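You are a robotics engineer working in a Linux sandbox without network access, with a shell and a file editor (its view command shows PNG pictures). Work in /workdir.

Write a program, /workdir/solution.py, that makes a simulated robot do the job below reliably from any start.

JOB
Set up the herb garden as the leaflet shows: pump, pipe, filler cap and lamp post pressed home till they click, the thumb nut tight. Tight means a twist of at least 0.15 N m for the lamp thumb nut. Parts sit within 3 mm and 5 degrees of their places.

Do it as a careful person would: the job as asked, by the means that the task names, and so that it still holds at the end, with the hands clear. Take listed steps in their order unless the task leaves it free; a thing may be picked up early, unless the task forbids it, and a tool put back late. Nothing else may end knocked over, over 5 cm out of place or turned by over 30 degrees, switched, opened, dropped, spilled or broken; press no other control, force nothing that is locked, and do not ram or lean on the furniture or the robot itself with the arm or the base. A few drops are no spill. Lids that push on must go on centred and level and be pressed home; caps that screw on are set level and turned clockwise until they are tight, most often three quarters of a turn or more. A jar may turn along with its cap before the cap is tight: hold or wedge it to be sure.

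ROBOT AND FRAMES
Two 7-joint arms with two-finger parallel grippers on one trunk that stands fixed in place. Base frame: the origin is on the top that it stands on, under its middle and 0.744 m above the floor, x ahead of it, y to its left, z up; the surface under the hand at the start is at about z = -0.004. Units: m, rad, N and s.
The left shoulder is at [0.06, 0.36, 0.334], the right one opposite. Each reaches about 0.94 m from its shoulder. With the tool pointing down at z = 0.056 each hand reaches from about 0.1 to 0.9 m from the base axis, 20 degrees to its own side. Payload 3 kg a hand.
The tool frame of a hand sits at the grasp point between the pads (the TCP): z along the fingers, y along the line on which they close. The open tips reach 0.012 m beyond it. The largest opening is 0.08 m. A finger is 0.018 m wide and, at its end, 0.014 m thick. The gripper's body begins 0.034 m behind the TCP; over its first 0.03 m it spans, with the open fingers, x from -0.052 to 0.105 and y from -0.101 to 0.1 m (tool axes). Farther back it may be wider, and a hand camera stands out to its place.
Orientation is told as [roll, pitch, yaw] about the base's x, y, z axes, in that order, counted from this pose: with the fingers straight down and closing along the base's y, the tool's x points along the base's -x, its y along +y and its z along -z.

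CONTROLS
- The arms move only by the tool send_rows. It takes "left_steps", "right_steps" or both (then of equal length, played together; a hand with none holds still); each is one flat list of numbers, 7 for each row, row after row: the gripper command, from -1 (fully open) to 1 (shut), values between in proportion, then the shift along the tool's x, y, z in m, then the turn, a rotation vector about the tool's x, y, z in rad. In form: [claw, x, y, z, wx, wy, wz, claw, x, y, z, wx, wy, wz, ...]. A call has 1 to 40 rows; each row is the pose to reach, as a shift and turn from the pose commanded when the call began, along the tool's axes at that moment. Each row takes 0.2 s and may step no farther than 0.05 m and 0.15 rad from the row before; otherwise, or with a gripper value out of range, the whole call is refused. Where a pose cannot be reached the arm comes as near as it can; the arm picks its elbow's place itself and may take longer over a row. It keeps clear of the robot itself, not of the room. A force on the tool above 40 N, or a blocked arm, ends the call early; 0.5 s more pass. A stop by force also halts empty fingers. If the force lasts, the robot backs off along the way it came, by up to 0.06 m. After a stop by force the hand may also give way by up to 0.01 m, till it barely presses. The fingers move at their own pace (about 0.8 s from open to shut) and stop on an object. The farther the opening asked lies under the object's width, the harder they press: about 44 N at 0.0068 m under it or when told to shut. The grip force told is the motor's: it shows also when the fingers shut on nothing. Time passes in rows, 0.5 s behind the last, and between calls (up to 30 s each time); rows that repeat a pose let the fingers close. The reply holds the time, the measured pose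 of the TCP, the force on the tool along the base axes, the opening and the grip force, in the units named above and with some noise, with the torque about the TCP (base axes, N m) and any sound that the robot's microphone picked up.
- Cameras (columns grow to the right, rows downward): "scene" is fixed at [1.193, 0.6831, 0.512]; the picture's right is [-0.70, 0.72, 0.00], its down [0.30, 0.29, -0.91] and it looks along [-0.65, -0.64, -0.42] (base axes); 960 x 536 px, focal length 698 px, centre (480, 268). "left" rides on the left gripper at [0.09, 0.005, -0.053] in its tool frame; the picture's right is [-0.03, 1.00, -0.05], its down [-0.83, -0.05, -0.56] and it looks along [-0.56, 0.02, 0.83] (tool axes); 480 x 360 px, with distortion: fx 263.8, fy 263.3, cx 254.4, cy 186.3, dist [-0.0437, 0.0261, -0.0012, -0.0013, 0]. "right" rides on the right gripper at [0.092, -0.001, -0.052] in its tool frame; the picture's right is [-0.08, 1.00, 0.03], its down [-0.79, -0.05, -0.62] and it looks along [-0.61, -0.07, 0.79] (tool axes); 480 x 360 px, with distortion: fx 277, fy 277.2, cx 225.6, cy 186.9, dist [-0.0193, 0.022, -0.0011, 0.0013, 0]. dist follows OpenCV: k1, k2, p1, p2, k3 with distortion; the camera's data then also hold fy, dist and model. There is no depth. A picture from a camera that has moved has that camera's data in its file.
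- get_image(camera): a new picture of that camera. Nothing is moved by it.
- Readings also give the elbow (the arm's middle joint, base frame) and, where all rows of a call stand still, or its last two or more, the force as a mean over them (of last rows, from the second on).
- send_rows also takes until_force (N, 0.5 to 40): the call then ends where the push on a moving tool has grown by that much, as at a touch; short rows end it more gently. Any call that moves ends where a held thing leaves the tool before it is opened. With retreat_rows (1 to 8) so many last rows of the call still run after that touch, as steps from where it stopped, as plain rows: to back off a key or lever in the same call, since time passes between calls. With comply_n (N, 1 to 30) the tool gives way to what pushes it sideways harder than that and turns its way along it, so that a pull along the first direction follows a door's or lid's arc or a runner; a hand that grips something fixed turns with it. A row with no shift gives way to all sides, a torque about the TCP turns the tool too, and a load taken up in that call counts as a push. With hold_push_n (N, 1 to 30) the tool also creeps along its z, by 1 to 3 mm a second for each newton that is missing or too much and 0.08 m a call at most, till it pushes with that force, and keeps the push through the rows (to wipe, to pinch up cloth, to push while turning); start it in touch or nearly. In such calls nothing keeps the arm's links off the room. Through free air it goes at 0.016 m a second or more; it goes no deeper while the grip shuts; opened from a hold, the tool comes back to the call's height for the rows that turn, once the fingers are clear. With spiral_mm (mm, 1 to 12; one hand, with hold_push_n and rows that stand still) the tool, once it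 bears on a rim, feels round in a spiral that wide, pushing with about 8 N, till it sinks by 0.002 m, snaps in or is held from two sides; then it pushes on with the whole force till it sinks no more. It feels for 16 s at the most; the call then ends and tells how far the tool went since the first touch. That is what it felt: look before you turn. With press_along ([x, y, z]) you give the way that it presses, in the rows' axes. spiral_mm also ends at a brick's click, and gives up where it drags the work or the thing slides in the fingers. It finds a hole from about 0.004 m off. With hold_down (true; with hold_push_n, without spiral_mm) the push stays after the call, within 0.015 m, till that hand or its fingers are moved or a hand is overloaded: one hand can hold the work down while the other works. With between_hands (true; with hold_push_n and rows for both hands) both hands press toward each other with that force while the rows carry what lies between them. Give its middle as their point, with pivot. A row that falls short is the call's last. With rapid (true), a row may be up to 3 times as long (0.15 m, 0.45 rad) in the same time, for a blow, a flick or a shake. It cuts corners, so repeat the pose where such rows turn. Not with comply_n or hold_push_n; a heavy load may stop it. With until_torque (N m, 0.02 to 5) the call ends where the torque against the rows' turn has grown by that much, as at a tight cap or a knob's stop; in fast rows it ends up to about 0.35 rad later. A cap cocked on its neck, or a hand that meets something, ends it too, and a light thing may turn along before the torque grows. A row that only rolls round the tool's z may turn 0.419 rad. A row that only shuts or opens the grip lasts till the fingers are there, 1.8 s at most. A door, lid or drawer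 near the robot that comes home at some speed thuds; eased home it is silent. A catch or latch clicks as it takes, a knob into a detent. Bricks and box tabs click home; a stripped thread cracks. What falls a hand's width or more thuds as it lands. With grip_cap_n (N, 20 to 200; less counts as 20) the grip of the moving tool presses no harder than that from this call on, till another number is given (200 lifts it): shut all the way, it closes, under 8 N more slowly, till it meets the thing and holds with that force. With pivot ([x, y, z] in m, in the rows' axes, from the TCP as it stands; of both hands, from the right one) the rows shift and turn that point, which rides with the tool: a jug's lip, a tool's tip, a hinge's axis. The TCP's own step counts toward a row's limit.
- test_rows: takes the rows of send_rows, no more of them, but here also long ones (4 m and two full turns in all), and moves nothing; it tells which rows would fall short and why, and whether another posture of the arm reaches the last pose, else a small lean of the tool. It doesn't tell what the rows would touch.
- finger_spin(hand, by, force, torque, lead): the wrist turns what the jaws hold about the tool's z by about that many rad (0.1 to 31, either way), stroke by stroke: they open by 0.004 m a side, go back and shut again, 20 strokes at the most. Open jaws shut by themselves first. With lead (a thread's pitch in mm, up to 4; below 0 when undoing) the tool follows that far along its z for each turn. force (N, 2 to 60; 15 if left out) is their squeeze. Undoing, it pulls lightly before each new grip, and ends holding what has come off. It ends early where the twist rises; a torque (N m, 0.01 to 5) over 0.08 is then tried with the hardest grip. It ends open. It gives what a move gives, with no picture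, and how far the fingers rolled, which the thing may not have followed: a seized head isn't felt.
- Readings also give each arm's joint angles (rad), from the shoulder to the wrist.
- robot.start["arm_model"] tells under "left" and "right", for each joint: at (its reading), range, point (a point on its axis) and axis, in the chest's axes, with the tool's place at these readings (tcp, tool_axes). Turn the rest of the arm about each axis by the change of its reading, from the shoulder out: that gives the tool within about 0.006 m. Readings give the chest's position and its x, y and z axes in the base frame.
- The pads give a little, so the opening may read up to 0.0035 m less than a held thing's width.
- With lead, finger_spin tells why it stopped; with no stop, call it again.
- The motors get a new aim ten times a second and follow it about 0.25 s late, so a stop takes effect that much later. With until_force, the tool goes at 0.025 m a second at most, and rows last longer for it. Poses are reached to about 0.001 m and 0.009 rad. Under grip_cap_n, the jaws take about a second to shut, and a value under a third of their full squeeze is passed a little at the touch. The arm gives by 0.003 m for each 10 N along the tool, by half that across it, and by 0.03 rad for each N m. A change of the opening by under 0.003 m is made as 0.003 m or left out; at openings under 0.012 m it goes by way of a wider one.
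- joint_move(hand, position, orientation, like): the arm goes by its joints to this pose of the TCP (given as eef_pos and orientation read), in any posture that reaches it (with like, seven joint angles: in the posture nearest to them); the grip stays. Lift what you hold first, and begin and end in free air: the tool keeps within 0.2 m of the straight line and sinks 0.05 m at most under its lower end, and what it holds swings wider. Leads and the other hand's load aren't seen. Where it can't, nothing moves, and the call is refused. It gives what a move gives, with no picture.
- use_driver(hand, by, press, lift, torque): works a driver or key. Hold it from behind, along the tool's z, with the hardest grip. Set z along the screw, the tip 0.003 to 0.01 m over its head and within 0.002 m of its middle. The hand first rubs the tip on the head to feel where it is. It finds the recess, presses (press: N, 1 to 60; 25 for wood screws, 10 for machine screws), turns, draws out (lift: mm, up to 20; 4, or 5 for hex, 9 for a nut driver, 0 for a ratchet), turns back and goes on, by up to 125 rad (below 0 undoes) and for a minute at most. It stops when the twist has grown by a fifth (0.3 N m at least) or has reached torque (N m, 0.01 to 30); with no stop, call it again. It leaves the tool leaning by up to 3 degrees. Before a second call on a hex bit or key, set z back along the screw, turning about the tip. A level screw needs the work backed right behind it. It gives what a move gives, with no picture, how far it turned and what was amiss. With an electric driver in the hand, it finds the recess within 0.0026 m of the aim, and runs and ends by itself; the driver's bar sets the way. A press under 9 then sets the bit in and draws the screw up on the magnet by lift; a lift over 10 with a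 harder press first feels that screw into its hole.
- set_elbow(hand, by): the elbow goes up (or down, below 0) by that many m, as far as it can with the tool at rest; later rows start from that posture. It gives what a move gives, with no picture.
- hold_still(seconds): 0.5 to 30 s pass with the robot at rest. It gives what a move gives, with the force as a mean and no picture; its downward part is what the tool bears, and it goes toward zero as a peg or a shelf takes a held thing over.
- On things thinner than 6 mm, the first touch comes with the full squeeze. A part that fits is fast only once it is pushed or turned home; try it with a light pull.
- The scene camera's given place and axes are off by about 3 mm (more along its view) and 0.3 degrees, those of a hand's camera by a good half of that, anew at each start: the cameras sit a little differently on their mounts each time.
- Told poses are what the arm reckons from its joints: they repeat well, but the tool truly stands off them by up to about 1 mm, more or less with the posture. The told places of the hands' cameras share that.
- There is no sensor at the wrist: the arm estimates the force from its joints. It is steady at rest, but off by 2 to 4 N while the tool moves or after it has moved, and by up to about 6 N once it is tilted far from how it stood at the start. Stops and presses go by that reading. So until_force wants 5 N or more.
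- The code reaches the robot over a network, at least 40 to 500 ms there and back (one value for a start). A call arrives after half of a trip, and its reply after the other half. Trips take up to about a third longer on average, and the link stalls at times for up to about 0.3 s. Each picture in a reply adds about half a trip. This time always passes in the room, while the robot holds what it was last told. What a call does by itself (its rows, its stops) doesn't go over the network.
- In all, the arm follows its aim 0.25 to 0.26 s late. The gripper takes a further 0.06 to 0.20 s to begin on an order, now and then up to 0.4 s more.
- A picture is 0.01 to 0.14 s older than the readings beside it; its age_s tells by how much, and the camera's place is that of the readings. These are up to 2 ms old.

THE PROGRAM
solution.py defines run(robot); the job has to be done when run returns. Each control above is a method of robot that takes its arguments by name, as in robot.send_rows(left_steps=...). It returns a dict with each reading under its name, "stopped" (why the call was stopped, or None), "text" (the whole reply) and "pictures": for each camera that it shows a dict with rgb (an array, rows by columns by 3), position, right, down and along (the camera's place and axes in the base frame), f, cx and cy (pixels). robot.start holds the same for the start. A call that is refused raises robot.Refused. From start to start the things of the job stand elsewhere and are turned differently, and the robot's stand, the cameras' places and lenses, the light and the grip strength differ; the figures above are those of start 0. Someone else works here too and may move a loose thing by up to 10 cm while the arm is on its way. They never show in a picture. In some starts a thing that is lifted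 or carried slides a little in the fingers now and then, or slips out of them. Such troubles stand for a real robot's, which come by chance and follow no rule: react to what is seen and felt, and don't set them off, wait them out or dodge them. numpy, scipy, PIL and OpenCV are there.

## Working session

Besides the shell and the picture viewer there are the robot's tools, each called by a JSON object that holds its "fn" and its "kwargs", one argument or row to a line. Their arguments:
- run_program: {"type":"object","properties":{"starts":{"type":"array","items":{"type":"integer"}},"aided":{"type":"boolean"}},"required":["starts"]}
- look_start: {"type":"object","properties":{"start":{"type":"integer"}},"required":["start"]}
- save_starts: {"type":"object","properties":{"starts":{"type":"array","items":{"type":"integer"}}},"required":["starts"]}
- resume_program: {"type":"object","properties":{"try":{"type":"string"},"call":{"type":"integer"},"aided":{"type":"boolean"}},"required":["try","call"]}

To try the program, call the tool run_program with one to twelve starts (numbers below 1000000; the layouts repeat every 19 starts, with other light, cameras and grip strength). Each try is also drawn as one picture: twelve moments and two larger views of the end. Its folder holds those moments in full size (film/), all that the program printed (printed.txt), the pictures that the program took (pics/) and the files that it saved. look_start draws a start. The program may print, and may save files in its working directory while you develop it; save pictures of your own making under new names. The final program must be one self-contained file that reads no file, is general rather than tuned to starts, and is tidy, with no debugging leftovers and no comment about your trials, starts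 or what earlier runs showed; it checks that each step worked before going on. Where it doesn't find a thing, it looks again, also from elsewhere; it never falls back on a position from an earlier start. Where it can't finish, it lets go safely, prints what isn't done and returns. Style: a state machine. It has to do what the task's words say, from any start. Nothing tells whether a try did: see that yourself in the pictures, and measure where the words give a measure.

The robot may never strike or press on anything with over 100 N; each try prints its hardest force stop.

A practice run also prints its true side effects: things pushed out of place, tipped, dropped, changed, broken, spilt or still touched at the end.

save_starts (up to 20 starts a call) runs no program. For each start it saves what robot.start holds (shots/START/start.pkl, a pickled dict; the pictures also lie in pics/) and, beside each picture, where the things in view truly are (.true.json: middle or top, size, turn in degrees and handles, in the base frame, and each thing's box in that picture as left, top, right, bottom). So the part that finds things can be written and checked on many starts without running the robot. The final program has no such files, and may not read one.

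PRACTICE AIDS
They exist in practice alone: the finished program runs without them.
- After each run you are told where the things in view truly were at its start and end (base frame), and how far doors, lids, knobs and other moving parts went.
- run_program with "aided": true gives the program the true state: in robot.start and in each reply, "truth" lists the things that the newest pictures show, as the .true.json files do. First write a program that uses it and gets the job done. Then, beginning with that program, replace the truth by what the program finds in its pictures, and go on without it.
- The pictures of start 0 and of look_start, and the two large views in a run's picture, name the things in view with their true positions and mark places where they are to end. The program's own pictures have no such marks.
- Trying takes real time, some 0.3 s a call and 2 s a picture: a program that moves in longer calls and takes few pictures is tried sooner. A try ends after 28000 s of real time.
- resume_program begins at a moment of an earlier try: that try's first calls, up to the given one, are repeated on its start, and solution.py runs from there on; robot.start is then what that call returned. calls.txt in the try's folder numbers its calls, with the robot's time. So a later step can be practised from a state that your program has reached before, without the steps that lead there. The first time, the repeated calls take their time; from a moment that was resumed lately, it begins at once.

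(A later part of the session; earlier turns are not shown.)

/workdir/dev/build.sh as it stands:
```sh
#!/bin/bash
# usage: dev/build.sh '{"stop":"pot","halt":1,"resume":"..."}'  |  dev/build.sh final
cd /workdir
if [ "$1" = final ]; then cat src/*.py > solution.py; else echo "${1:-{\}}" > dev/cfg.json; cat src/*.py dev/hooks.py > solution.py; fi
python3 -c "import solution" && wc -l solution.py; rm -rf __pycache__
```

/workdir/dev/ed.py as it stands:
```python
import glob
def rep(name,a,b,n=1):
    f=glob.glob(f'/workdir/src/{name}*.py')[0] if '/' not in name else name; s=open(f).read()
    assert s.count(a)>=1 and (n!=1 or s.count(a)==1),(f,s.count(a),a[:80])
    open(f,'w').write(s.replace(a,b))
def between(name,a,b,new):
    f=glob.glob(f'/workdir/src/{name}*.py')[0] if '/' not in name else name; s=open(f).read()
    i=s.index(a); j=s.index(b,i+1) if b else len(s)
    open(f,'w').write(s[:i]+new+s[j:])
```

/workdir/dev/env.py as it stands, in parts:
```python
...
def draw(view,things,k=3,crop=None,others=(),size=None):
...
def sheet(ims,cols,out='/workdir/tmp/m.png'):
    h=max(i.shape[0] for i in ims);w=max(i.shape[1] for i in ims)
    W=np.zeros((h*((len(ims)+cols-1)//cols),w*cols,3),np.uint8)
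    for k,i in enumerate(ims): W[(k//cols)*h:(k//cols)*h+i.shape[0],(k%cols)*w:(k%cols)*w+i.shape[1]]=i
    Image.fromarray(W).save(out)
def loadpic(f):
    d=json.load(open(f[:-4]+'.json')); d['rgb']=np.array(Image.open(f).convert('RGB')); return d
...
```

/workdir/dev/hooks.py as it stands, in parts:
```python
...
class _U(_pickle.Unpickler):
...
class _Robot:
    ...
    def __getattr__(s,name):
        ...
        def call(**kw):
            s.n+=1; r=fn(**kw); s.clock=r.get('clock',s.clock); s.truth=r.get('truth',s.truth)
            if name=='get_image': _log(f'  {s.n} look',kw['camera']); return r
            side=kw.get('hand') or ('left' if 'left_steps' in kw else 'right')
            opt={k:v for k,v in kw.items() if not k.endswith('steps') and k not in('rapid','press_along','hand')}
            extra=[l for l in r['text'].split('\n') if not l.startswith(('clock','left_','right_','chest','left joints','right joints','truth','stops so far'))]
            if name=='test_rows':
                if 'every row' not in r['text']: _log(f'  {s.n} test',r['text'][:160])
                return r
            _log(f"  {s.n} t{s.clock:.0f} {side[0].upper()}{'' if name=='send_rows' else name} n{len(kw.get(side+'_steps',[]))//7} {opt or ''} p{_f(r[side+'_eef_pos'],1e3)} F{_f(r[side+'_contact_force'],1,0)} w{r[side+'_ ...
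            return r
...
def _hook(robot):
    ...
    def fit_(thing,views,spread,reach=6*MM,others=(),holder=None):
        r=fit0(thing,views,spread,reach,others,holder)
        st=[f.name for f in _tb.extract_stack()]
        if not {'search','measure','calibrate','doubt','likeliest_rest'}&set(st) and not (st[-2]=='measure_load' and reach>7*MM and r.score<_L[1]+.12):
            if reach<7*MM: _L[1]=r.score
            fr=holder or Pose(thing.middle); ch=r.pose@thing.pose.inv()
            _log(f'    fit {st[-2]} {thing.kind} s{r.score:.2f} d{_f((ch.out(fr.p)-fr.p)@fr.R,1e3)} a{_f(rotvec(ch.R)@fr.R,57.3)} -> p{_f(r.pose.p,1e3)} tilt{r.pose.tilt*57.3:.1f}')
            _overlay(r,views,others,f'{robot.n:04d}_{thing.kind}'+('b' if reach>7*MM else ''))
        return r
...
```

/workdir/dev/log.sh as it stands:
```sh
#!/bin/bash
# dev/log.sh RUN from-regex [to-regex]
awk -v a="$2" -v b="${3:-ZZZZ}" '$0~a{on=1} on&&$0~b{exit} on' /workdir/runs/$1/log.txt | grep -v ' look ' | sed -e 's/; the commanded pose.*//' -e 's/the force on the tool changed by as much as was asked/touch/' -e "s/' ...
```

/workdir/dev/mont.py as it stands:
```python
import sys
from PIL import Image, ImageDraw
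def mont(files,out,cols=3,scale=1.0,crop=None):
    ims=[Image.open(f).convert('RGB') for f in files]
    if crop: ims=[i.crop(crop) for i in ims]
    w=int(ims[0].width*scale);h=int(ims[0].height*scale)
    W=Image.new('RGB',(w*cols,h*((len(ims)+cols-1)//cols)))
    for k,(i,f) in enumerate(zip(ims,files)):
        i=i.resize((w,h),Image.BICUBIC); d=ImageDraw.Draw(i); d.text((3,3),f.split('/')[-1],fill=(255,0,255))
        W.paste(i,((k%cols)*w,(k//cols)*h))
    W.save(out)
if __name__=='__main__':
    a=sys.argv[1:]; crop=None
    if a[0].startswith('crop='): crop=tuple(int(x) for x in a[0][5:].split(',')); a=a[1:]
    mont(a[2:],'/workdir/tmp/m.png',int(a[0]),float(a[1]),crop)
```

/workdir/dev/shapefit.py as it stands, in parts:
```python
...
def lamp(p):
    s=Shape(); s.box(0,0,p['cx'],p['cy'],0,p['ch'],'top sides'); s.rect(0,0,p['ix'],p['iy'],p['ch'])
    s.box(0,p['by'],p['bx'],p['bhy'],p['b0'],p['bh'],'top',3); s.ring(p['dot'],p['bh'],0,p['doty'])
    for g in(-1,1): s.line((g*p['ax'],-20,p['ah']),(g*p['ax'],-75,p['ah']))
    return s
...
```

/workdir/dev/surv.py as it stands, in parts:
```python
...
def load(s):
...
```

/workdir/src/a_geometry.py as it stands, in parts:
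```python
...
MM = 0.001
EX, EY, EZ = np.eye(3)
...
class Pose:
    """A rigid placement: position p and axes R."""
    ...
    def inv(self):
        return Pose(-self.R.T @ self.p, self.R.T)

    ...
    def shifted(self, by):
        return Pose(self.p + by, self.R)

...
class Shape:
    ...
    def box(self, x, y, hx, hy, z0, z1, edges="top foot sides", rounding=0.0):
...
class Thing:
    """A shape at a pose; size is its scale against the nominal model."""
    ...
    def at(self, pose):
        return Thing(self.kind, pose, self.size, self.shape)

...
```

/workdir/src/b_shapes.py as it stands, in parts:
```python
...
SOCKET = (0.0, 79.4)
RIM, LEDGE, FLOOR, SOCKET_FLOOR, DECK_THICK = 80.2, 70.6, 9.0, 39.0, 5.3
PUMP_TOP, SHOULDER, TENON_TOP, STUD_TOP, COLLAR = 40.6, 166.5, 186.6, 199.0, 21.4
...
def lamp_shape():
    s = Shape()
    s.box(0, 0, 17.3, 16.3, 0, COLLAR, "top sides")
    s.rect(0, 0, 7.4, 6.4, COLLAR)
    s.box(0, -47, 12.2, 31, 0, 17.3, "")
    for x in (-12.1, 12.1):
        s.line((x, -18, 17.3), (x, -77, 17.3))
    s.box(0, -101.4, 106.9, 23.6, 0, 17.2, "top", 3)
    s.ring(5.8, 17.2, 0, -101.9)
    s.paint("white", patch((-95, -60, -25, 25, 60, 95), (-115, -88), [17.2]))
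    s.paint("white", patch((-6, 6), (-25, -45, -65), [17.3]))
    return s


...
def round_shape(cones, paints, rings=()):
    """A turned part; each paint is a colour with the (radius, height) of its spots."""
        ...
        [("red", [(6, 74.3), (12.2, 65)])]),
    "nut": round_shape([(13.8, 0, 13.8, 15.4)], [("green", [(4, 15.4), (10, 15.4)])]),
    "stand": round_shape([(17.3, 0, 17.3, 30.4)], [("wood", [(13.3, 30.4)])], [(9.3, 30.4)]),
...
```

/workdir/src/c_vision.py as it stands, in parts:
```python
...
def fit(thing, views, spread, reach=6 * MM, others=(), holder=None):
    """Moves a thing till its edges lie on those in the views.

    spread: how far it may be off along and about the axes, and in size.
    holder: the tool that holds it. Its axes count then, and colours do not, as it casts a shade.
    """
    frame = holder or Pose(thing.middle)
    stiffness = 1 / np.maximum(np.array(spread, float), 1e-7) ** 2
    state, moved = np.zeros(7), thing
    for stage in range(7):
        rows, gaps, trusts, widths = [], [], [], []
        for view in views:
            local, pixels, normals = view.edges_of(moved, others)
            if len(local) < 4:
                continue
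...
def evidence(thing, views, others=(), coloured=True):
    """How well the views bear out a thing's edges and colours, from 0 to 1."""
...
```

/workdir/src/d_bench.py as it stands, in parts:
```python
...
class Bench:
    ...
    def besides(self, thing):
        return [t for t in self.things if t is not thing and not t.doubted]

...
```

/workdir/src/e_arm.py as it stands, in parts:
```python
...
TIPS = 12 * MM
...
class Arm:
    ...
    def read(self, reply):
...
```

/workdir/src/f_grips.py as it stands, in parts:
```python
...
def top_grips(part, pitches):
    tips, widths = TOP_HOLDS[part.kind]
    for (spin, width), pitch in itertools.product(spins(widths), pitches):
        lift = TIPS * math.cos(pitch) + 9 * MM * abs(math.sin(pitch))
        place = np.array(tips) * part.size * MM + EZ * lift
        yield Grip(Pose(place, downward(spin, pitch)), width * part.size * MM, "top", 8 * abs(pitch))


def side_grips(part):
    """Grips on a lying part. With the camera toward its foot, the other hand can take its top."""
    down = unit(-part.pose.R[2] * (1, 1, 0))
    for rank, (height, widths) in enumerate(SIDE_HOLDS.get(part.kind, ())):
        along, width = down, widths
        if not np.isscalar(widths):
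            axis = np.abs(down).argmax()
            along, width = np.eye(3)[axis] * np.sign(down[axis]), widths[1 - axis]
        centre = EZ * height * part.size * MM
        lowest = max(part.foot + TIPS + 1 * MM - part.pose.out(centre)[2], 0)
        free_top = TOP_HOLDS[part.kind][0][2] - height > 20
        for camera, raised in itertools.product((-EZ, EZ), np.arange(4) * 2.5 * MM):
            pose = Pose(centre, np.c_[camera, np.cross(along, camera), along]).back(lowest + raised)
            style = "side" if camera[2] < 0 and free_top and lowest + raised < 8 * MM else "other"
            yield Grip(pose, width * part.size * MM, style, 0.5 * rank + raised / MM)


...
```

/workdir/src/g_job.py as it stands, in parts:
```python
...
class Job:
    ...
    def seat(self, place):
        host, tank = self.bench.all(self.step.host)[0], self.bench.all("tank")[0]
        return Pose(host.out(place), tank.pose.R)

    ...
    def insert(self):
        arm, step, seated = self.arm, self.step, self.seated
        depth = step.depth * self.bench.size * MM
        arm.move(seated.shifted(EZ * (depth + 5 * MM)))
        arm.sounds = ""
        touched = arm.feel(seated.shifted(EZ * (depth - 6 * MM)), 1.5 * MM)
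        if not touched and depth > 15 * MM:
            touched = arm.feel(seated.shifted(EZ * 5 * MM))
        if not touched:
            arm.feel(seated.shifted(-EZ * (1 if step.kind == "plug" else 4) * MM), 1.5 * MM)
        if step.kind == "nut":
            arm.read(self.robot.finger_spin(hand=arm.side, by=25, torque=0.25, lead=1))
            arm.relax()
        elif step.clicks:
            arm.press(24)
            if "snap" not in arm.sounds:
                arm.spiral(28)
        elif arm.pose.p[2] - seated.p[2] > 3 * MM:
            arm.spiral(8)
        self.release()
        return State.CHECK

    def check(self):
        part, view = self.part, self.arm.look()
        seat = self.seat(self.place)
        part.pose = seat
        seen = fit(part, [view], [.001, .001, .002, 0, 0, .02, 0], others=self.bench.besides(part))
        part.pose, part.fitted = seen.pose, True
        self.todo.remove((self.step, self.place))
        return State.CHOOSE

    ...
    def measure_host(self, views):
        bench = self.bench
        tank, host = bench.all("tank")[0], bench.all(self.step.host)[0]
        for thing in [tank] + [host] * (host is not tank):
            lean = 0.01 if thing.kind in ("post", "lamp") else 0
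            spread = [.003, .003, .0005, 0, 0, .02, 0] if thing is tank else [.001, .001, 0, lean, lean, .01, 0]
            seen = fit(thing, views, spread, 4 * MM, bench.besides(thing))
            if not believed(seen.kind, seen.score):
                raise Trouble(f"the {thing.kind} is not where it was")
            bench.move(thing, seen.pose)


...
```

View /workdir/tmp/m.png

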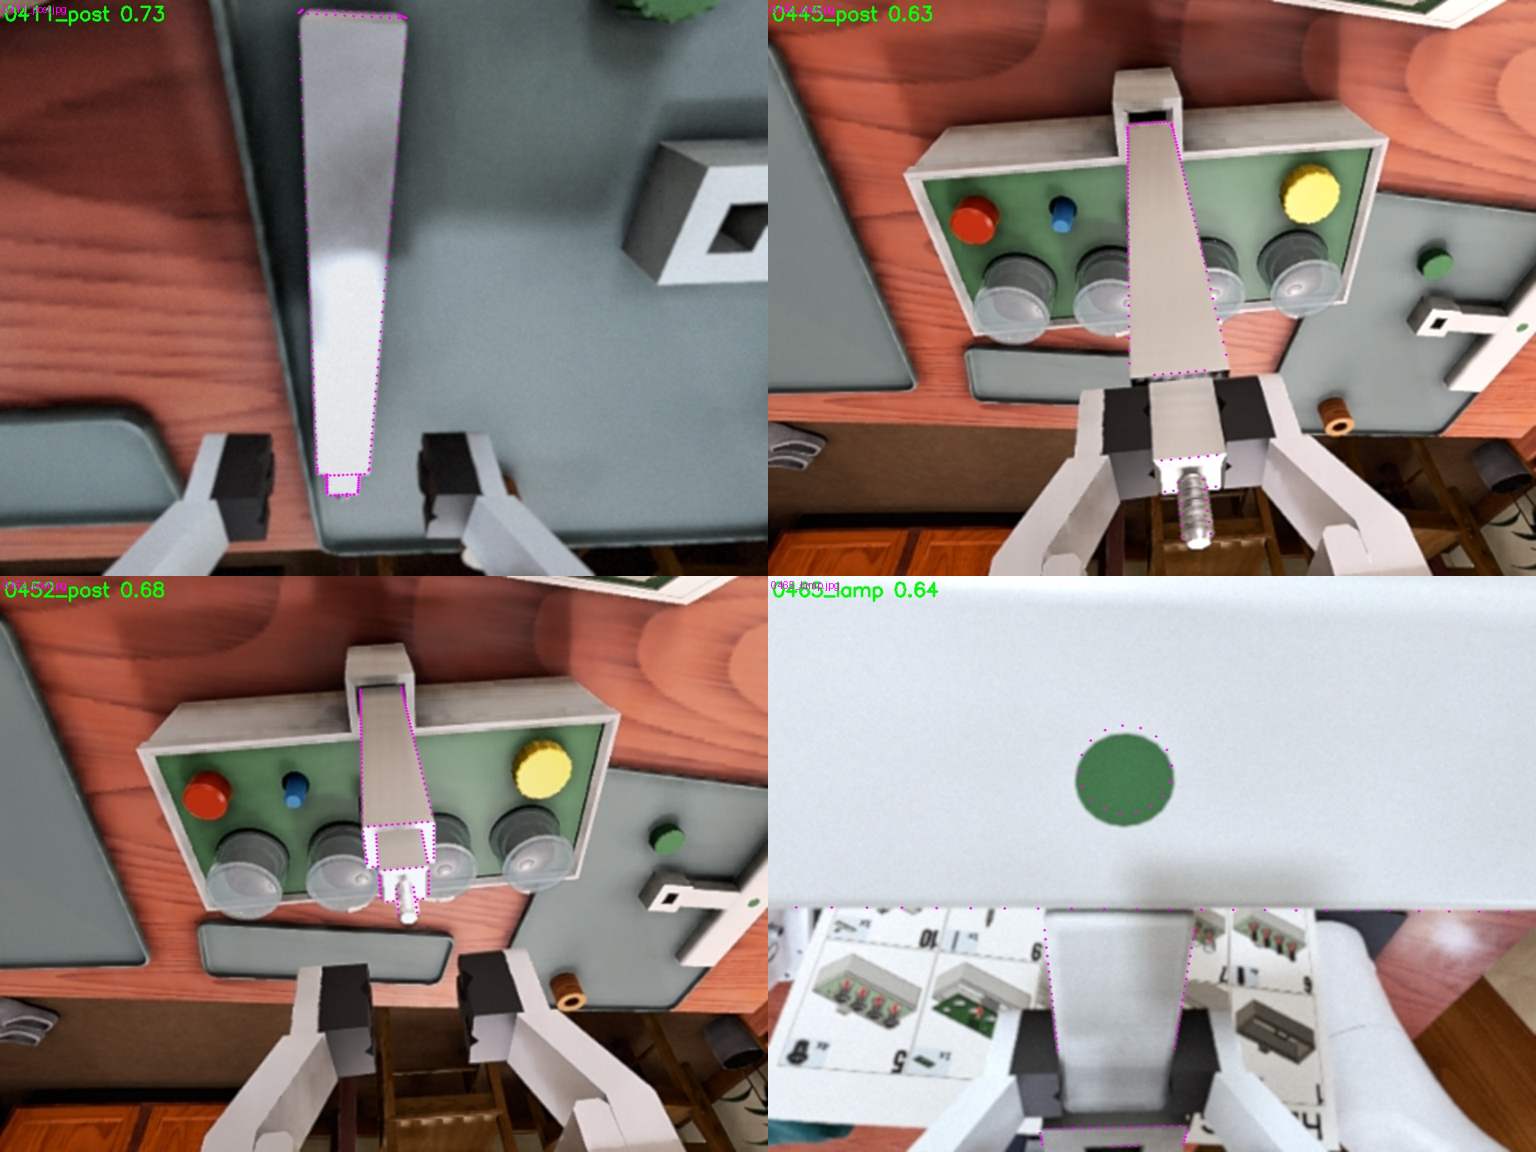

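```bash
cd /workdir && cat > tmp/p.py <<'E'
import sys; sys.path.insert(0,'dev')
from ed import *
rep('b','80.2, 70.6, 9.0, 39.0, 5.3','80.2, 70.6, 7.6, 45.1, 5.3')
rep('f','''        lift = TIPS * math.cos(pitch)''','''        if part.kind == "lamp" and math.sin(spin) > 0:
            continue  # its bar would blind the camera
        lift = TIPS * math.cos(pitch)''')
rep('f','''            style = "side" if camera[2] < 0 and free_top and lowest + raised < 8 * MM else "other"''','''            firm = lowest + raised < (8 if np.isscalar(widths) else 12.5) * MM
            style = "side" if camera[2] < 0 and free_top and firm else "other"''')
rep('g','''        for thing in [tank] + [host] * (host is not tank):
            lean = 0.01 if thing.kind in ("post", "lamp") else 0
''','''        aloft = host.kind in ("post", "lamp")
        for thing in [tank] * (not aloft) + [host] * (host is not tank):
            lean = 0.003 * aloft
''')
E
python3 tmp/p.py && dev/build.sh '{"halt":1,"resume":"/workdir/runs/018_start3/st/0452_choose_lamp.pkl"}'
```

```text
1672 solution.py
```

{"fn": "resume_program", "kwargs": {
  "try": "018_start3",
  "call": 452,
  "aided": true
}}

```text
start 3: the program ran to its end; ended at 840 s after 47 calls; force stops 0; side effects: none; picture: runs/019_start3/film.png
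truly, at the start (base frame, m): herb garden tank middle [0.383, -0.024, 0.034], turned 100.0 degrees; planting deck middle [0.462, -0.432, 0.013], turned 6.0 degrees; net pot middle [0.614, -0.163, 0.023], turned -139.0 degrees; seed plug middle [0.667, 0.175, 0.028]; sprouting dome middle [0.626, -0.025, 0.017], turned 169.0 degrees; net pot middle [0.527, -0.328, 0.023], turned 53.0 degrees; seed plug middle [0.516, -0.279, 0.028]; sprouting dome middle [0.345, -0.328, 0.017], turned 125.0 degrees; net pot middle [0.61, -0.33, 0.023], turned -32.0 degrees; seed plug middle [0.445, -0.274, 0.028]; sprouting dome middle [0.427, -0.321, 0.017], turned -80.0 degrees; net pot middle [0.607, 0.035, 0.023], turned 104.0 degrees; seed plug middle [0.31, -0.195, 0.024]; sprouting dome middle [0.627, -0.088, 0.017], turned -109.0 degrees; water gauge middle [0.546, -0.254, 0.035], turned -18.0 degrees; grow lamp middle [0.501, 0.322, 0.009], turned 178.0 degrees
truly, at the end (base frame, m): herb garden tank middle [0.383, -0.024, 0.034], turned 100.0 degrees; planting deck middle [0.397, -0.022, 0.078], turned 100.0 degrees; net pot middle [0.413, 0.011, 0.056], turned -159.0 degrees; seed plug middle [0.402, 0.072, 0.066]; sprouting dome middle [0.402, 0.072, 0.091], turned 164.0 degrees; net pot middle [0.424, -0.05, 0.056], turned 19.0 degrees; seed plug middle [0.434, -0.11, 0.065]; sprouting dome middle [0.434, -0.11, 0.091], turned 165.0 degrees; net pot middle [0.434, -0.111, 0.056], turned -21.0 degrees; seed plug middle [0.424, -0.05, 0.065]; sprouting dome middle [0.425, -0.05, 0.091], turned -10.0 degrees; net pot middle [0.402, 0.072, 0.056], turned 146.0 degrees; seed plug middle [0.413, 0.011, 0.065]; sprouting dome middle [0.412, 0.01, 0.091], turned -99.0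 degrees; water gauge middle [0.383, -0.131, 0.051], turned -23.0 degrees; grow lamp middle [0.373, -0.026, 0.211], turned 100.0 degrees
```

```bash
cd /workdir && dev/log.sh 019_start3 '^APPROACH lamp' | cut -c1-400; ls runs/019_start3/ov | tr '\n' ' '
```

```text
APPROACH lamp call 452 t708 wall0
  453 t712 R n11  p(421.8,-419.1,329.9) F(2,0,1) w19.9 g0
  455 t716 L n13  p(500.0,298.2,164.3) F(1,-0,1) w59.5 g0
    fit settle lamp s0.82 d(1.8,-0.6,-0.1) a(0,0,-0.1) -> p(500.2,268.9,-0.8)
  458 t719 L n7  p(501.8,298.9,63.6) F(-1,1,1) w37.4 g0
    fit settle lamp s0.76 d(-0.1,0.6,-0.3) a(0,0,-0.1) -> p(499.9,269.6,-1.1)
GRASP lamp call 459 t719 wall10
    choice left cost0.8 carry w23.8 open38 gc0.0 tool(500.9,298.9,13.8) polar(-0.14,0.45,0.01,0.00,-0.00,2.46)
  460 t720 L n3  p(501.5,298.4,48.8) F(1,0,1) w37.4 g0
  461 t723 L n9 {uf: 6} p(501.1,298.8,14.0) F(1,1,1) w37.4 g0
  462 t724 L n2 {grip_cap_n: 200} p(501.1,298.7,14.1) F(1,-0,2) w23.6 g25
  463 t726 L n4  p(500.0,299.1,64.1) F(1,0,0) w23.6 g25
CARRY lamp call 463 t726 wall18
  464 t730 L n16  p(349.3,-30.9,348.9) F(1,0,-1) w23.6 g25
    fit load lamp s0.63 d(0,-0.1,-0.2) a(0,0,0) -> p(321.1,-36.0,333.8) tilt0.2
    fit host post s0.59 d(-0.3,0.7,0) a(0,0,0) -> p(321.2,-34.8,38.9)
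  466 t731 L n5  p(350.2,-29.5,263.3) F(1,0,0) w23.6 g25
    fit load lamp s0.65 d(0,0,0) a(0,0,0) -> p(321.7,-34.8,248.0) tilt0.2
    fit host post s0.63 d(0.4,0.1,0) a(0,0,0.1) -> p(321.6,-34.8,38.9)
INSERT lamp call 467 t731 wall30
    seated(350.3,-29.6,216.6) polar(-0.93,0.49,0.22,0.00,0.00,1.88) seat(321.6,-34.7,201.7)
  468 t733 L n3  p(349.9,-29.7,253.5) F(0,1,-0) w23.6 g25
  469 t735 L n8 {uf: 6} p(350.3,-30.1,242.1) F(1,0,0) w23.6 g25
  470 t737 L n6 {uf: 6} p(350.4,-29.9,235.4) F(-1,-1,2) w23.6 g25 >> stopped in row 4: touch
  471 t741 L n5 {hold_push_n: 8, spiral_mm: 4} p(349.9,-30.3,217.7) F(0,1,2) w23.6 g25 >> went: [-0.0005, -0.0001, -0.0178] stopped in row 5: it sank and bears again, or is held from two sides
  472 t742 Ljoint_move n0 {position: [0.3499, -0.0303, 0.2177], orientation: [-0.002, 0.007, 0.161], like: [0.246, -0.021, 0.684, 2.412, 0.028, 0.747, 1.07]} p(349.9,-30.3,217.7) F(0,1,2) w23.6 g25
  473 t743 L n2  p(349.9,-30.3,217.6) F(1,1,2) w29.6 g0
  474 t744 L n4  p(349.9,-30.2,267.5) F(2,1,0) w29.6 g0
CHECK lamp call 474 t744 wall66
    fit check lamp s0.47 d(-0.6,-0.3,-4.0) a(0,0,0.1) -> p(321.1,-35.1,197.7)
CHOOSE nut call 475 t744 wall67
APPROACH nut call 475 t744 wall68
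  477 t748 L n11  p(438.0,239.5,163.3) F(0,1,2) w59.6 g0
    fit settle nut s0.56 d(0.1,0.5,0) a(0,0,0) -> p(438.3,239.7,-1.4)
  480 t750 L n4  p(438.6,239.4,63.1) F(0,0,1) w40.6 g0
    fit settle nut s0.58 d(-0.4,-0.3,-0.3) a(0,0,0) -> p(437.9,239.4,-1.6)
GRASP nut call 481 t750 wall74
    choice left cost0.0 carry w27.0 open41 gc0.0 tool(437.9,239.4,13.3) polar(-0.31,0.40,0.01,-0.00,-0.00,0.05)
  482 t752 L n3  p(438.1,238.8,49.1) F(1,0,1) w40.6 g0
  483 t754 L n9 {uf: 6} p(437.7,240.2,13.3) F(-1,1,1) w40.6 g0
  484 t756 L n2 {grip_cap_n: 200} p(437.6,240.1,13.4) F(-1,1,1) w26.9 g25
  485 t757 L n4  p(437.3,239.8,63.5) F(0,0,1) w26.9 g25
CARRY nut call 485 t757 wall81
  486 t761 L n15  p(321.6,-34.6,343.7) F(-1,1,2) w26.9 g25
    fit load nut s0.29 d(0,0,-0.3) a(0,0,0) -> p(321.5,-35.2,329.0) tilt0.1
    fit load nut s0.45 d(-3.3,0,0.4) a(0,2.0,0) -> p(321.3,-37.9,328.3) tilt1.9
    fit host lamp s0.66 d(0.3,-0.3,0) a(0.2,0.2,0.7) -> p(321.4,-36.0,197.8) tilt0.3
  488 t763 L n5  p(322.1,-32.2,259.8) F(1,2,1) w26.9 g25
    fit load nut s0.45 d(0,0,0) a(0,0,0) -> p(321.9,-36.3,244.3) tilt0.3
    fit host lamp s0.53 d(0.2,-0.5,0) a(0.1,0.4,-0.4) -> p(321.5,-36.2,198.2) tilt0.7
INSERT nut call 489 t763 wall92
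    seated(322.1,-32.3,234.5) polar(-0.98,0.47,0.23,-0.02,-0.03,0.10) seat(321.7,-36.3,219.1)
  490 t764 L n3  p(322.4,-32.3,250.4) F(-0,0,1) w26.9 g25
  491 t766 L n8 {uf: 6} p(322.2,-32.9,248.0) F(0,1,2) w26.9 g25 >> stopped in row 5: touch
  492 t829 Lfinger_spin n0 {by: 25, torque: 0.25, lead: 1} p(321.2,-34.2,245.3) F(1,0,2) w41.8 g0 >> fingers rolled: 18.151 strokes: 7
  493 t830 Ljoint_move n0 {position: [0.3212, -0.0342, 0.2453], orientation: [0.035, 0.021, 2.173], like: [0.726, -0.115, 0.25, 2.449, 0.089, 0.784, -3.197]} p(321.3,-34.2,245.3) F(0,0,2) w41.8 g0
  494 t831 L n2  p(321.2,-34.2,245.3) F(0,0,2) w48.7 g0
  495 t832 L n4  p(320.7,-33.6,295.3) F(-1,-0,-0) w48.7 g0
CHECK nut call 495 t832 wall272
    fit check nut s0.33 d(0.9,0.5,-0.5) a(0,0,0) -> p(322.6,-35.8,218.6)
CHOOSE - call 496 t832 wall273
FINISH - call 496 t832 wall273
  497 t834 L n2  p(320.8,-33.7,295.0) F(-0,-1,0) w57.7 g0
  498 t838 L n19  p(419.9,419.9,330.8) F(-1,1,1) w57.7 g0
  499 t840 R n2  p(421.8,-419.1,329.9) F(2,0,1) w28.9 g0
0456_lamp.jpg 0459_lamp.jpg 0465_lamp.jpg 0465_post.jpg 0467_lamp.jpg 0467_post.jpg 0475_lamp.jpg 0478_nut.jpg 0481_nut.jpg 0487_lamp.jpg 0487_nut.jpg 0487_nutb.jpg 0489_lamp.jpg 0489_nut.jpg 0496_nut.jpg 
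```

```bash
cd /workdir && python3 dev/mont.py 3 0.62 runs/019_start3/ov/04{67_lamp,67_post,75_lamp,87_nut,89_lamp,96_nut}.jpg
```

```text
(no output)
```

View /workdir/tmp/m.png

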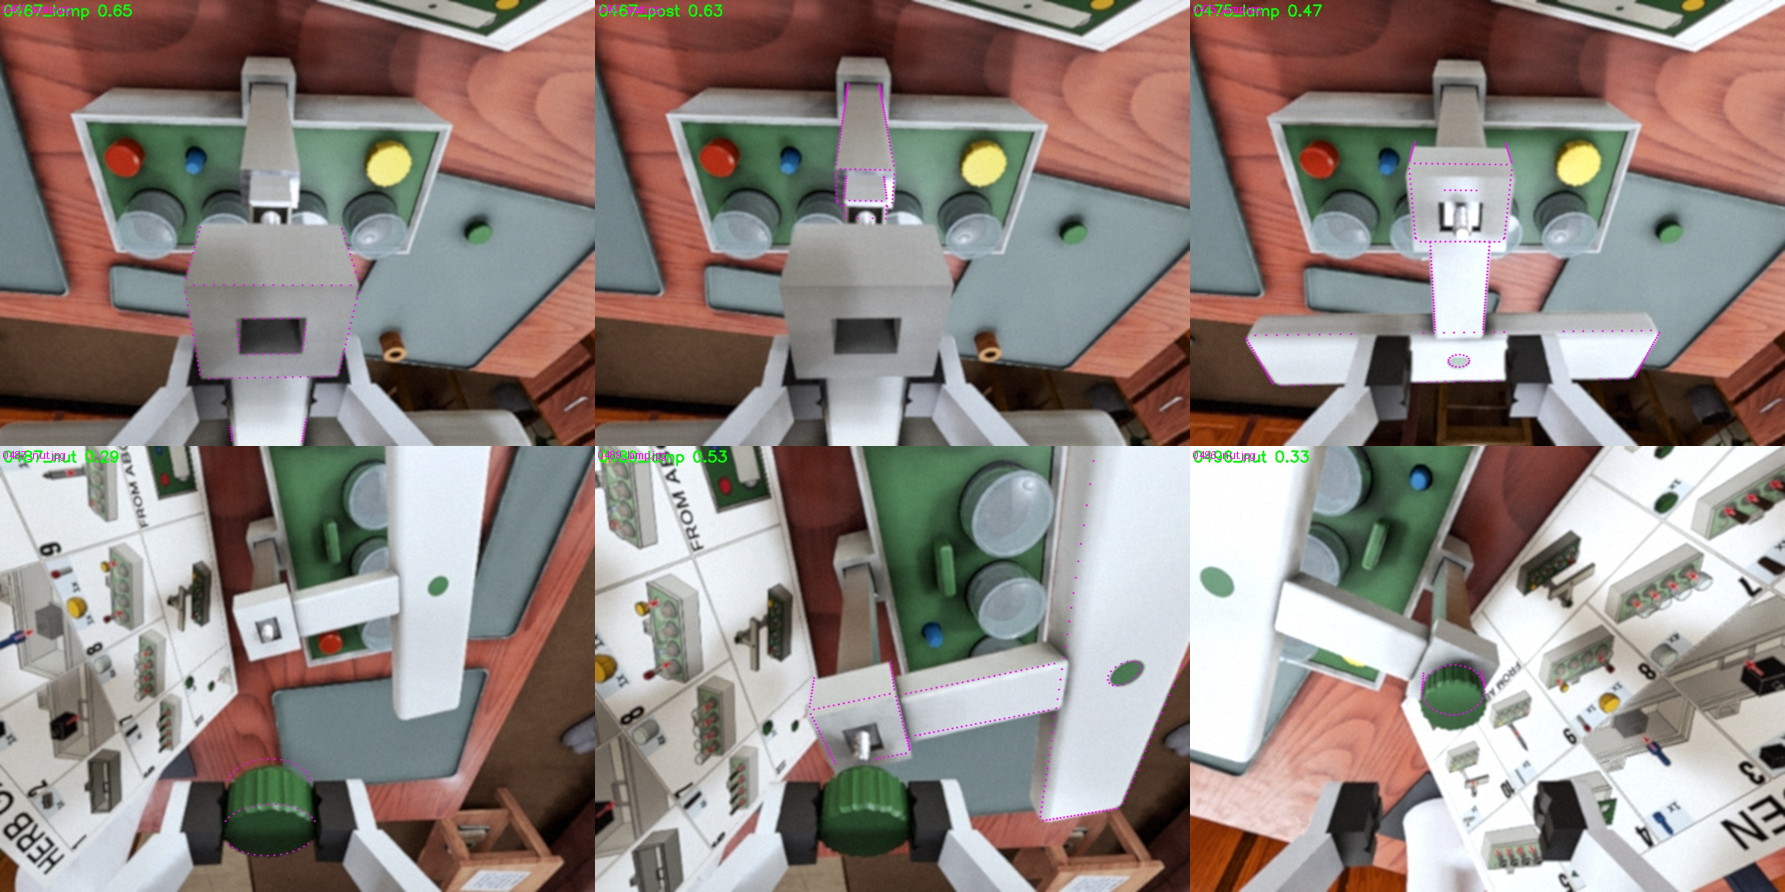

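```bash
cd /workdir
ls runs/019_start3/pics | grep png | tail -7; python3 - <<'E'
import cv2,glob
fs=sorted(glob.glob('runs/019_start3/pics/*left.png'))[-5:]
cs=[(255,100),(255,205),(218,290),(218,245),(212,200)]
import sys; sys.path.insert(0,'.')
out=[]
for f,(x,y) in list(zip(fs,cs))[1:]:
    im=cv2.imread(f)
    if f==fs[1]: x=222
    out.append(cv2.convertScaleAbs(cv2.resize(im[y-60:y+60,x-60:x+60],None,fx=4,fy=4,interpolation=cv2.INTER_CUBIC),alpha=1.2))
cv2.imwrite('tmp/m.png',cv2.hconcat(out))
E
cat dev/shapefit.py | head -50; cat dev/env.py
```

```text
520_left.png
529_left.png
532_left.png
535_left.png
541_left.png
543_left.png
551_left.png
import sys; sys.path.insert(0,'/workdir/dev')
from env import *
from scipy.optimize import least_squares
V=pickle.load(open('/workdir/runs/004_start0/views.pkl','rb'))
ST=pickle.load(open('/workdir/shots/0/start.pkl','rb'))
def toolpose(r,side): return Pose(r[side+'_eef_pos'],Rotation.from_euler('xyz',r[side+'_orientation']).as_matrix()@FINGERS_DOWN)
MOUNT={}
for k in SIDES:
    ms=[Pose(v['p'],v['R']).inv()@camera_pose(v['pic']) for v in V if v['side']==k]
    MOUNT[k]=Pose(np.median([m.p for m in ms],0),Rotation.from_matrix([m.R for m in ms]).mean().as_matrix())
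fs=Shape()
for g in(-1,1):
    fs.box(0,g*47.5,9.5,8,-7,13,''); fs.box(0,g*56,11,12,-40,-6,'')
views=[View(v['pic']) for v in V]
for w,v in zip(views,V):
    w.side=v['side']; w.tool=w.pose@MOUNT[w.side].inv(); w.blockers=[Thing('f',w.tool,1,fs)]
def setcal(cal):
    for w in views:
        c=cal[w.side]; m=MOUNT[w.side]; w.pose=w.tool@Pose(m.p+c[:3]*MM,rot(c[3:]*MM)@m.R)
S=1.05
def tank(p):
    s=Shape(); hx,hy,h=p['hx'],p['hy'],p['h']
    s.rect(0,0,hx,hy,h)
    for g in(-1,1):
        s.box(g*(hx-4),0,4,hy,0,h,''); s.box(0,g*(hy-4),hx,4,0,h,'')
    y=p['sy']; s.box(0,(hy+y)/2,p['sx'],(y-hy)/2,10,h,'')
    s.line((-p['sx'],y,p['sh']),(p['sx'],y,p['sh']))
    for g in(-1,1): s.line((g*p['sx'],hy,p['sh']),(g*p['sx'],y,p['sh']))
    s.rect(0,p['cy'],p['ix'],p['iy'],p['iz'])
    s.rect(p['px'],p['py'],p['phx'],p['phy'],p['pz'])
    return s
def deck(p):
    s=Shape(); t=p['t']; s.box(0,0,p['hx'],p['hy'],0,t,'top')
    for k in(-1.5,-.5,.5,1.5): s.ring(p['r'],t,k*p['pitch'],p['y'])
    for n in 'gpc': s.ring(p[n+'r'],t,p[n+'x'],p[n+'y'])
    s.box(0,p['ty'],p['thx'],p['thy'],t,p['th'],'top sides',2)
    return s
def lamp(p):
    s=Shape(); s.box(0,0,p['cx'],p['cy'],0,p['ch'],'top sides'); s.rect(0,0,p['ix'],p['iy'],p['ch'])
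    s.box(0,p['by'],p['bx'],p['bhy'],p['b0'],p['bh'],'top',3); s.ring(p['dot'],p['bh'],0,p['doty'])
    for g in(-1,1): s.line((g*p['ax'],-20,p['ah']),(g*p['ax'],-75,p['ah']))
    return s
def pump(p):
    s=Shape(); s.box(0,0,p['hx'],p['hy'],0,p['h'],rounding=3); s.cone(p['r'],p['h'],p['r'],p['nh'],'top sides'); return s
def pipe(p):
    s=Shape(); s.cone(p['R'],0,p['R'],p['h1']); s.cone(p['R'],p['h1'],p['r'],p['h1']+4,''); s.cone(p['r'],p['h1']+4,p['r'],p['h'],'top sides'); return s
def cap(p):
    s=Shape(); s.cone(p['R'],p['h1'],p['R'],p['h']); return s
def nut(p):
    s=Shape(); s.cone(p['R'],0,p['R'],p['h']); return s
import glob,pickle,sys,json,time
from PIL import Image
for _f in sorted(glob.glob('/workdir/src/*.py')):
    exec(compile(open(_f).read(),_f,'exec'),globals())
np.set_printoptions(precision=4,suppress=True,linewidth=160)
def draw(view,things,k=3,crop=None,others=(),size=None):
    im=cv2.resize(view.rgb,None,fx=k,fy=k,interpolation=cv2.INTER_CUBIC); allp=[]
    for t in things:
        l,p,n=view.edges_of(t,[o for o in others if o is not t]); allp.append(p)
        for q in p: cv2.circle(im,tuple(np.round(((q+.5)*k-.5)*4).astype(int).tolist()),4,(255,0,255),-1,cv2.LINE_AA,2)
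    if size:
        p=np.vstack(allp); c=((p.min(0)+p.max(0))/2*k) if len(p) else np.array([240,180])*k
        if crop is not None: c=view.project(np.array(crop))*k
        im=cv2.getRectSubPix(im,size,(float(int(c[0]))+.5,float(int(c[1]))+.5))
    return im
def sheet(ims,cols,out='/workdir/tmp/m.png'):
    h=max(i.shape[0] for i in ims);w=max(i.shape[1] for i in ims)
    W=np.zeros((h*((len(ims)+cols-1)//cols),w*cols,3),np.uint8)
    for k,i in enumerate(ims): W[(k//cols)*h:(k//cols)*h+i.shape[0],(k%cols)*w:(k%cols)*w+i.shape[1]]=i
    Image.fromarray(W).save(out)
def loadpic(f):
    d=json.load(open(f[:-4]+'.json')); d['rgb']=np.array(Image.open(f).convert('RGB')); return d
def ray(v,uv):
    K=np.array([[v.focal[0],0,v.centre[0]],[0,v.focal[1],v.centre[1]],[0,0,1]])
    n=cv2.undistortPoints(np.array(uv,float).reshape(-1,1,2),K,v.dist).ravel()
    return unit(v.pose.R@np.r_[n,1])
def tri(obs):
    A=0;b=0
    for v,uv in obs:
        r=ray(v,uv); M=np.eye(3)-np.outer(r,r); A=A+M; b=b+M@v.pose.p
    return np.linalg.solve(A,b)
```

View /workdir/tmp/m.png

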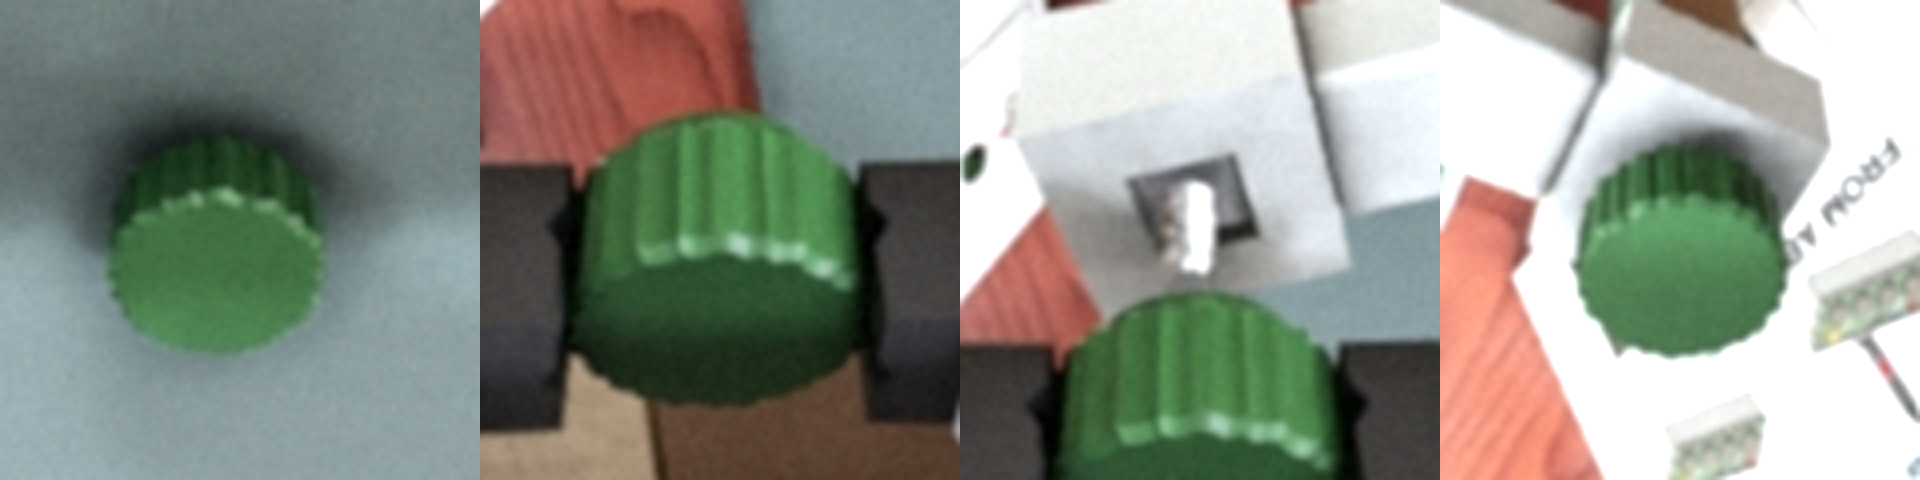

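```bash
cd /workdir && cat > dev/rv.py <<'E'
# helpers: load job state + views of a run
import sys,glob,json,os; sys.path.insert(0,'/workdir')
src=''.join(open(f).read() for f in sorted(glob.glob('/workdir/src/*.py')))+open('/workdir/dev/hooks.py').read()
exec(compile(src,'sol','exec'),globals())
exec(open('/workdir/dev/env.py').read().split("np.set_printoptions",1)[1].split('\n',1)[1],globals())
from PIL import Image
np.set_printoptions(precision=2,suppress=True,linewidth=160)
def job(run,pat):
    u=_U(open(sorted(glob.glob(f'/workdir/runs/{run}/st/{pat}*'))[0],'rb')); u.robot=None; return u.load()
def pics(run):
    calls=[l.split() for l in open(f'/workdir/runs/{run}/log.txt') if ' look ' in l]
    fs=[f for f in sorted(glob.glob(f'/workdir/runs/{run}/pics/*.png'),key=lambda f:int(os.path.basename(f).split('_')[0])) if 'scene' not in f][-len(calls):]
    return {int(c[0]):(c[2],f) for c,f in zip(calls,fs)}
def view(run,n,j,width=None):
    side,f=pics(run)[n]; arm=j.arms[side=='right']; arm.load=None
    if width: arm.width=width*MM
    return arm.view(loadpic(f))
E
cat > tmp/t.py <<'E'
import sys; sys.path.insert(0,'dev')
from rv import *
R='019_start3'; j=job(R,'0485'); load=j.arms[0].load; S=j.bench.size
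j0=job(R,'0481'); nut=j0.part
vs=[view(R,478,j,60),view(R,481,j,40.6),view(R,487,j,26.9),view(R,489,j,26.9)]
G=nut.pose@load.pose.inv()
for v in vs[2:]:
    T=G@v.tool.inv(); v.pose=T@v.pose; v.blockers=[b.at(T@b.pose) for b in v.blockers]
res=[]
for Rr in(13.4,13.8,14.2):
  for z0 in(0,1,2,3):
    for h in(14,14.7,15.4,16.1):
        sh=round_shape([(Rr,z0,Rr,h)],[]); t=Thing('nut',nut.pose.shifted(EZ*(-0.001-nut.pose.p[2])),S,sh)
        f=fit(t,vs,[.003,.003,0,0,0,0,0],3*MM); res.append((evidence(f,vs,coloured=False),Rr,z0,h,f))
res.sort(key=lambda r:-r[0])
for r in res[:5]: print(r[:4],r[4].pose.p*1e3)
ims=[draw(v,[res[0][4]],4,size=(400,400)) for v in vs]
j=job(R,'0474'); lamp=j.part
v=view(R,475,j,29.6); ims+=[draw(v,[lamp],3,size=(400,400),crop=lamp.out([0,-10,15]))]
for n in(487,489): ims+=[draw(view(R,n,j,27),[lamp],3,size=(400,400),crop=lamp.out([0,-30,15]))]
j=job(R,'0459'); ims+=[draw(view(R,456,j,60),[j.part],3,size=(400,400),crop=j.part.out([0,-60,15]))]
sheet(ims,4)
E
python3 tmp/t.py
```

```text
(0.5570751947432666, 13.8, 3, 15.4) [437.7  239.82  -1.  ]
(0.5238649524540484, 13.8, 2, 15.4) [437.77 239.67  -1.  ]
(0.5191193111723684, 13.8, 2, 14.7) [438.08 239.01  -1.  ]
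(0.5181018926181297, 13.8, 3, 14.7) [437.96 239.06  -1.  ]
(0.5163326325867199, 13.4, 3, 16.1) [437.32 240.43  -1.  ]
```

View /workdir/tmp/m.png

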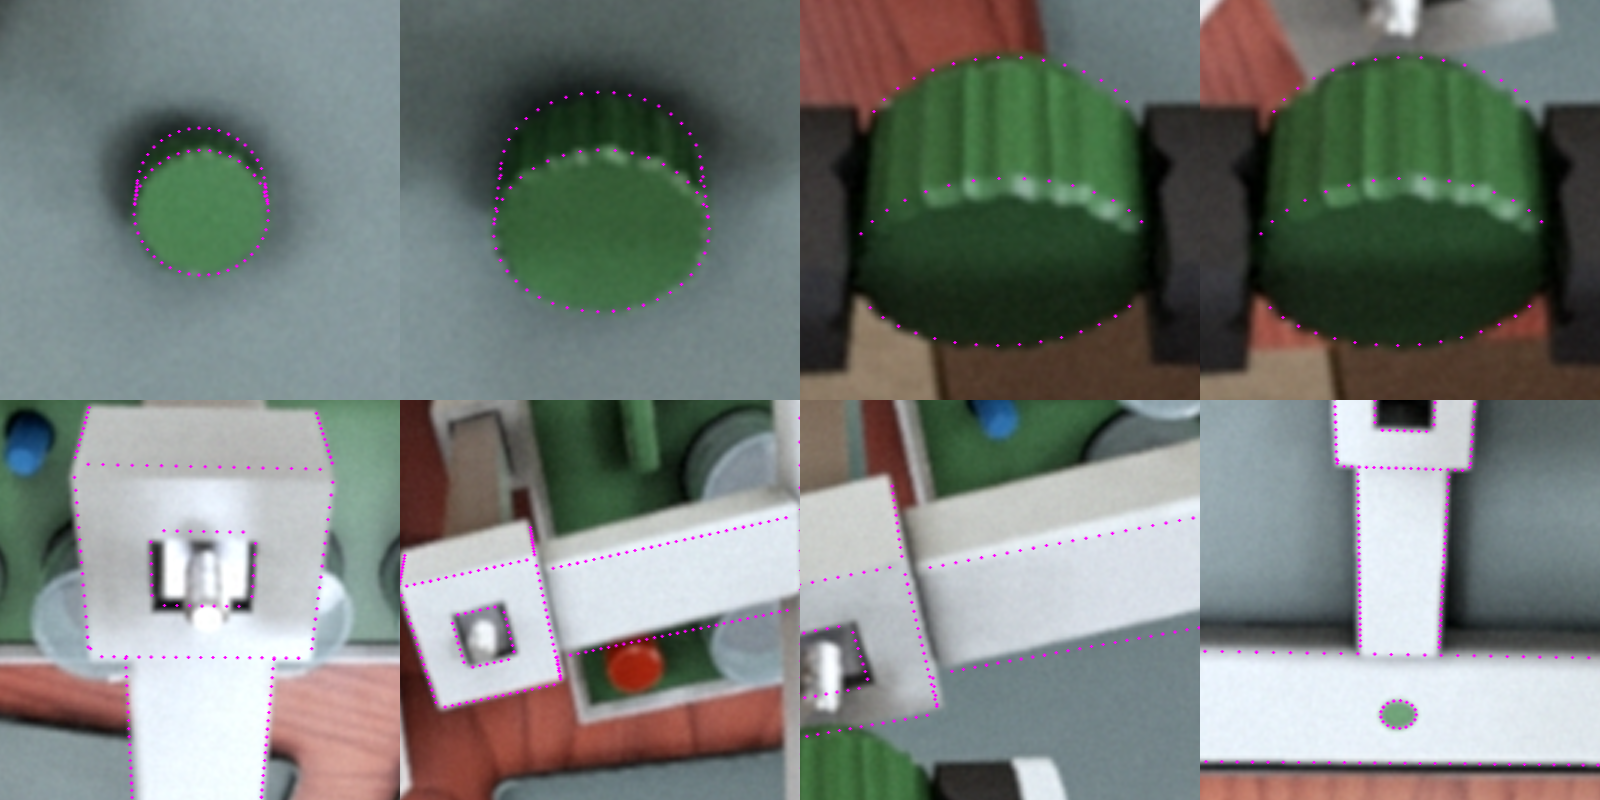

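```bash
cd /workdir && cat > tmp/p.py <<'E'
import sys; sys.path.insert(0,'dev')
from ed import *
rep('b','round_shape([(13.8, 0, 13.8, 15.4)], [("green"','round_shape(\n        [(10, 0, 10, 2.7, ""), (13.8, 2.7, 13.8, 15.4)], [("green"')
rep('b','s.box(0, 0, 17.3, 16.3, 0, COLLAR, "top sides")','s.box(0, 0, 17.3, 16.3, 0, COLLAR)')
rep('c','frame = holder or Pose(thing.middle)','frame = holder or Pose(thing.pose.p if thing.fitted else thing.middle)')
rep('dev/hooks.py','fr=holder or Pose(thing.middle)','fr=holder or Pose(thing.pose.p if thing.fitted else thing.middle)')
rep('dev/hooks.py',"k not in('rapid','press_along','hand')","k not in('rapid','press_along','hand','position','orientation','like')")
rep('g','''        part.pose = seat
        seen = fit(part, [view], [.001, .001, .002, 0, 0, .02, 0], others=self.bench.besides(part))
        part.pose, part.fitted = seen.pose, True
''','''        part.pose, part.fitted = Pose(part.pose.p, seat.R), True
        lean = 0.01 * (part.kind in ("post", "lamp"))
        seen = fit(part, [view], [.001, .001, .0002, lean, lean, .02, 0], 2.5 * MM, self.bench.besides(part))
        part.pose = seen.pose
''')
rep('g','''            arm.read(self.robot.finger_spin(hand=arm.side, by=25, torque=0.25, lead=1))
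''','''            for _ in range(5):
                if arm.read(self.robot.finger_spin(hand=arm.side, by=25, torque=0.25, lead=1))["stopped"]:
                    break
''')
rep('g','lean = 0.003 * aloft','lean = 0.01 * aloft')
E
python3 tmp/p.py && dev/build.sh '{"halt":1,"resume":"/workdir/runs/019_start3/st/0474_check_lamp.pkl"}'
```

```text
1676 solution.py
```

{"fn": "resume_program", "kwargs": {
  "try": "019_start3",
  "call": 474,
  "aided": true
}}

```text
start 3: the program ran to its end; ended at 926 s after 28 calls; force stops 0; side effects: none; picture: runs/020_start3/film.png
truly, at the start (base frame, m): herb garden tank middle [0.383, -0.024, 0.034], turned 100.0 degrees; planting deck middle [0.462, -0.432, 0.013], turned 6.0 degrees; net pot middle [0.614, -0.163, 0.023], turned -139.0 degrees; seed plug middle [0.667, 0.175, 0.028]; sprouting dome middle [0.626, -0.025, 0.017], turned 169.0 degrees; net pot middle [0.527, -0.328, 0.023], turned 53.0 degrees; seed plug middle [0.516, -0.279, 0.028]; sprouting dome middle [0.345, -0.328, 0.017], turned 125.0 degrees; net pot middle [0.61, -0.33, 0.023], turned -32.0 degrees; seed plug middle [0.445, -0.274, 0.028]; sprouting dome middle [0.427, -0.321, 0.017], turned -80.0 degrees; net pot middle [0.607, 0.035, 0.023], turned 104.0 degrees; seed plug middle [0.31, -0.195, 0.024]; sprouting dome middle [0.627, -0.088, 0.017], turned -109.0 degrees; water gauge middle [0.546, -0.254, 0.035], turned -18.0 degrees; grow lamp middle [0.501, 0.322, 0.009], turned 178.0 degrees
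truly, at the end (base frame, m): herb garden tank middle [0.382, -0.024, 0.034], turned 100.0 degrees; planting deck middle [0.397, -0.022, 0.078], turned 100.0 degrees; net pot middle [0.413, 0.011, 0.056], turned -159.0 degrees; seed plug middle [0.402, 0.072, 0.066]; sprouting dome middle [0.402, 0.072, 0.091], turned 164.0 degrees; net pot middle [0.424, -0.05, 0.056], turned 19.0 degrees; seed plug middle [0.434, -0.11, 0.065]; sprouting dome middle [0.434, -0.11, 0.091], turned 165.0 degrees; net pot middle [0.434, -0.111, 0.056], turned -21.0 degrees; seed plug middle [0.424, -0.05, 0.065]; sprouting dome middle [0.425, -0.05, 0.091], turned -10.0 degrees; net pot middle [0.402, 0.072, 0.056], turned 146.0 degrees; seed plug middle [0.413, 0.011, 0.065]; sprouting dome middle [0.412, 0.01, 0.091], turned -99.0 degrees; water gauge middle [0.383, -0.131, 0.051], turned -23.0 degrees; grow lamp middle [0.373, -0.026, 0.213], turned 100.0 degrees
```

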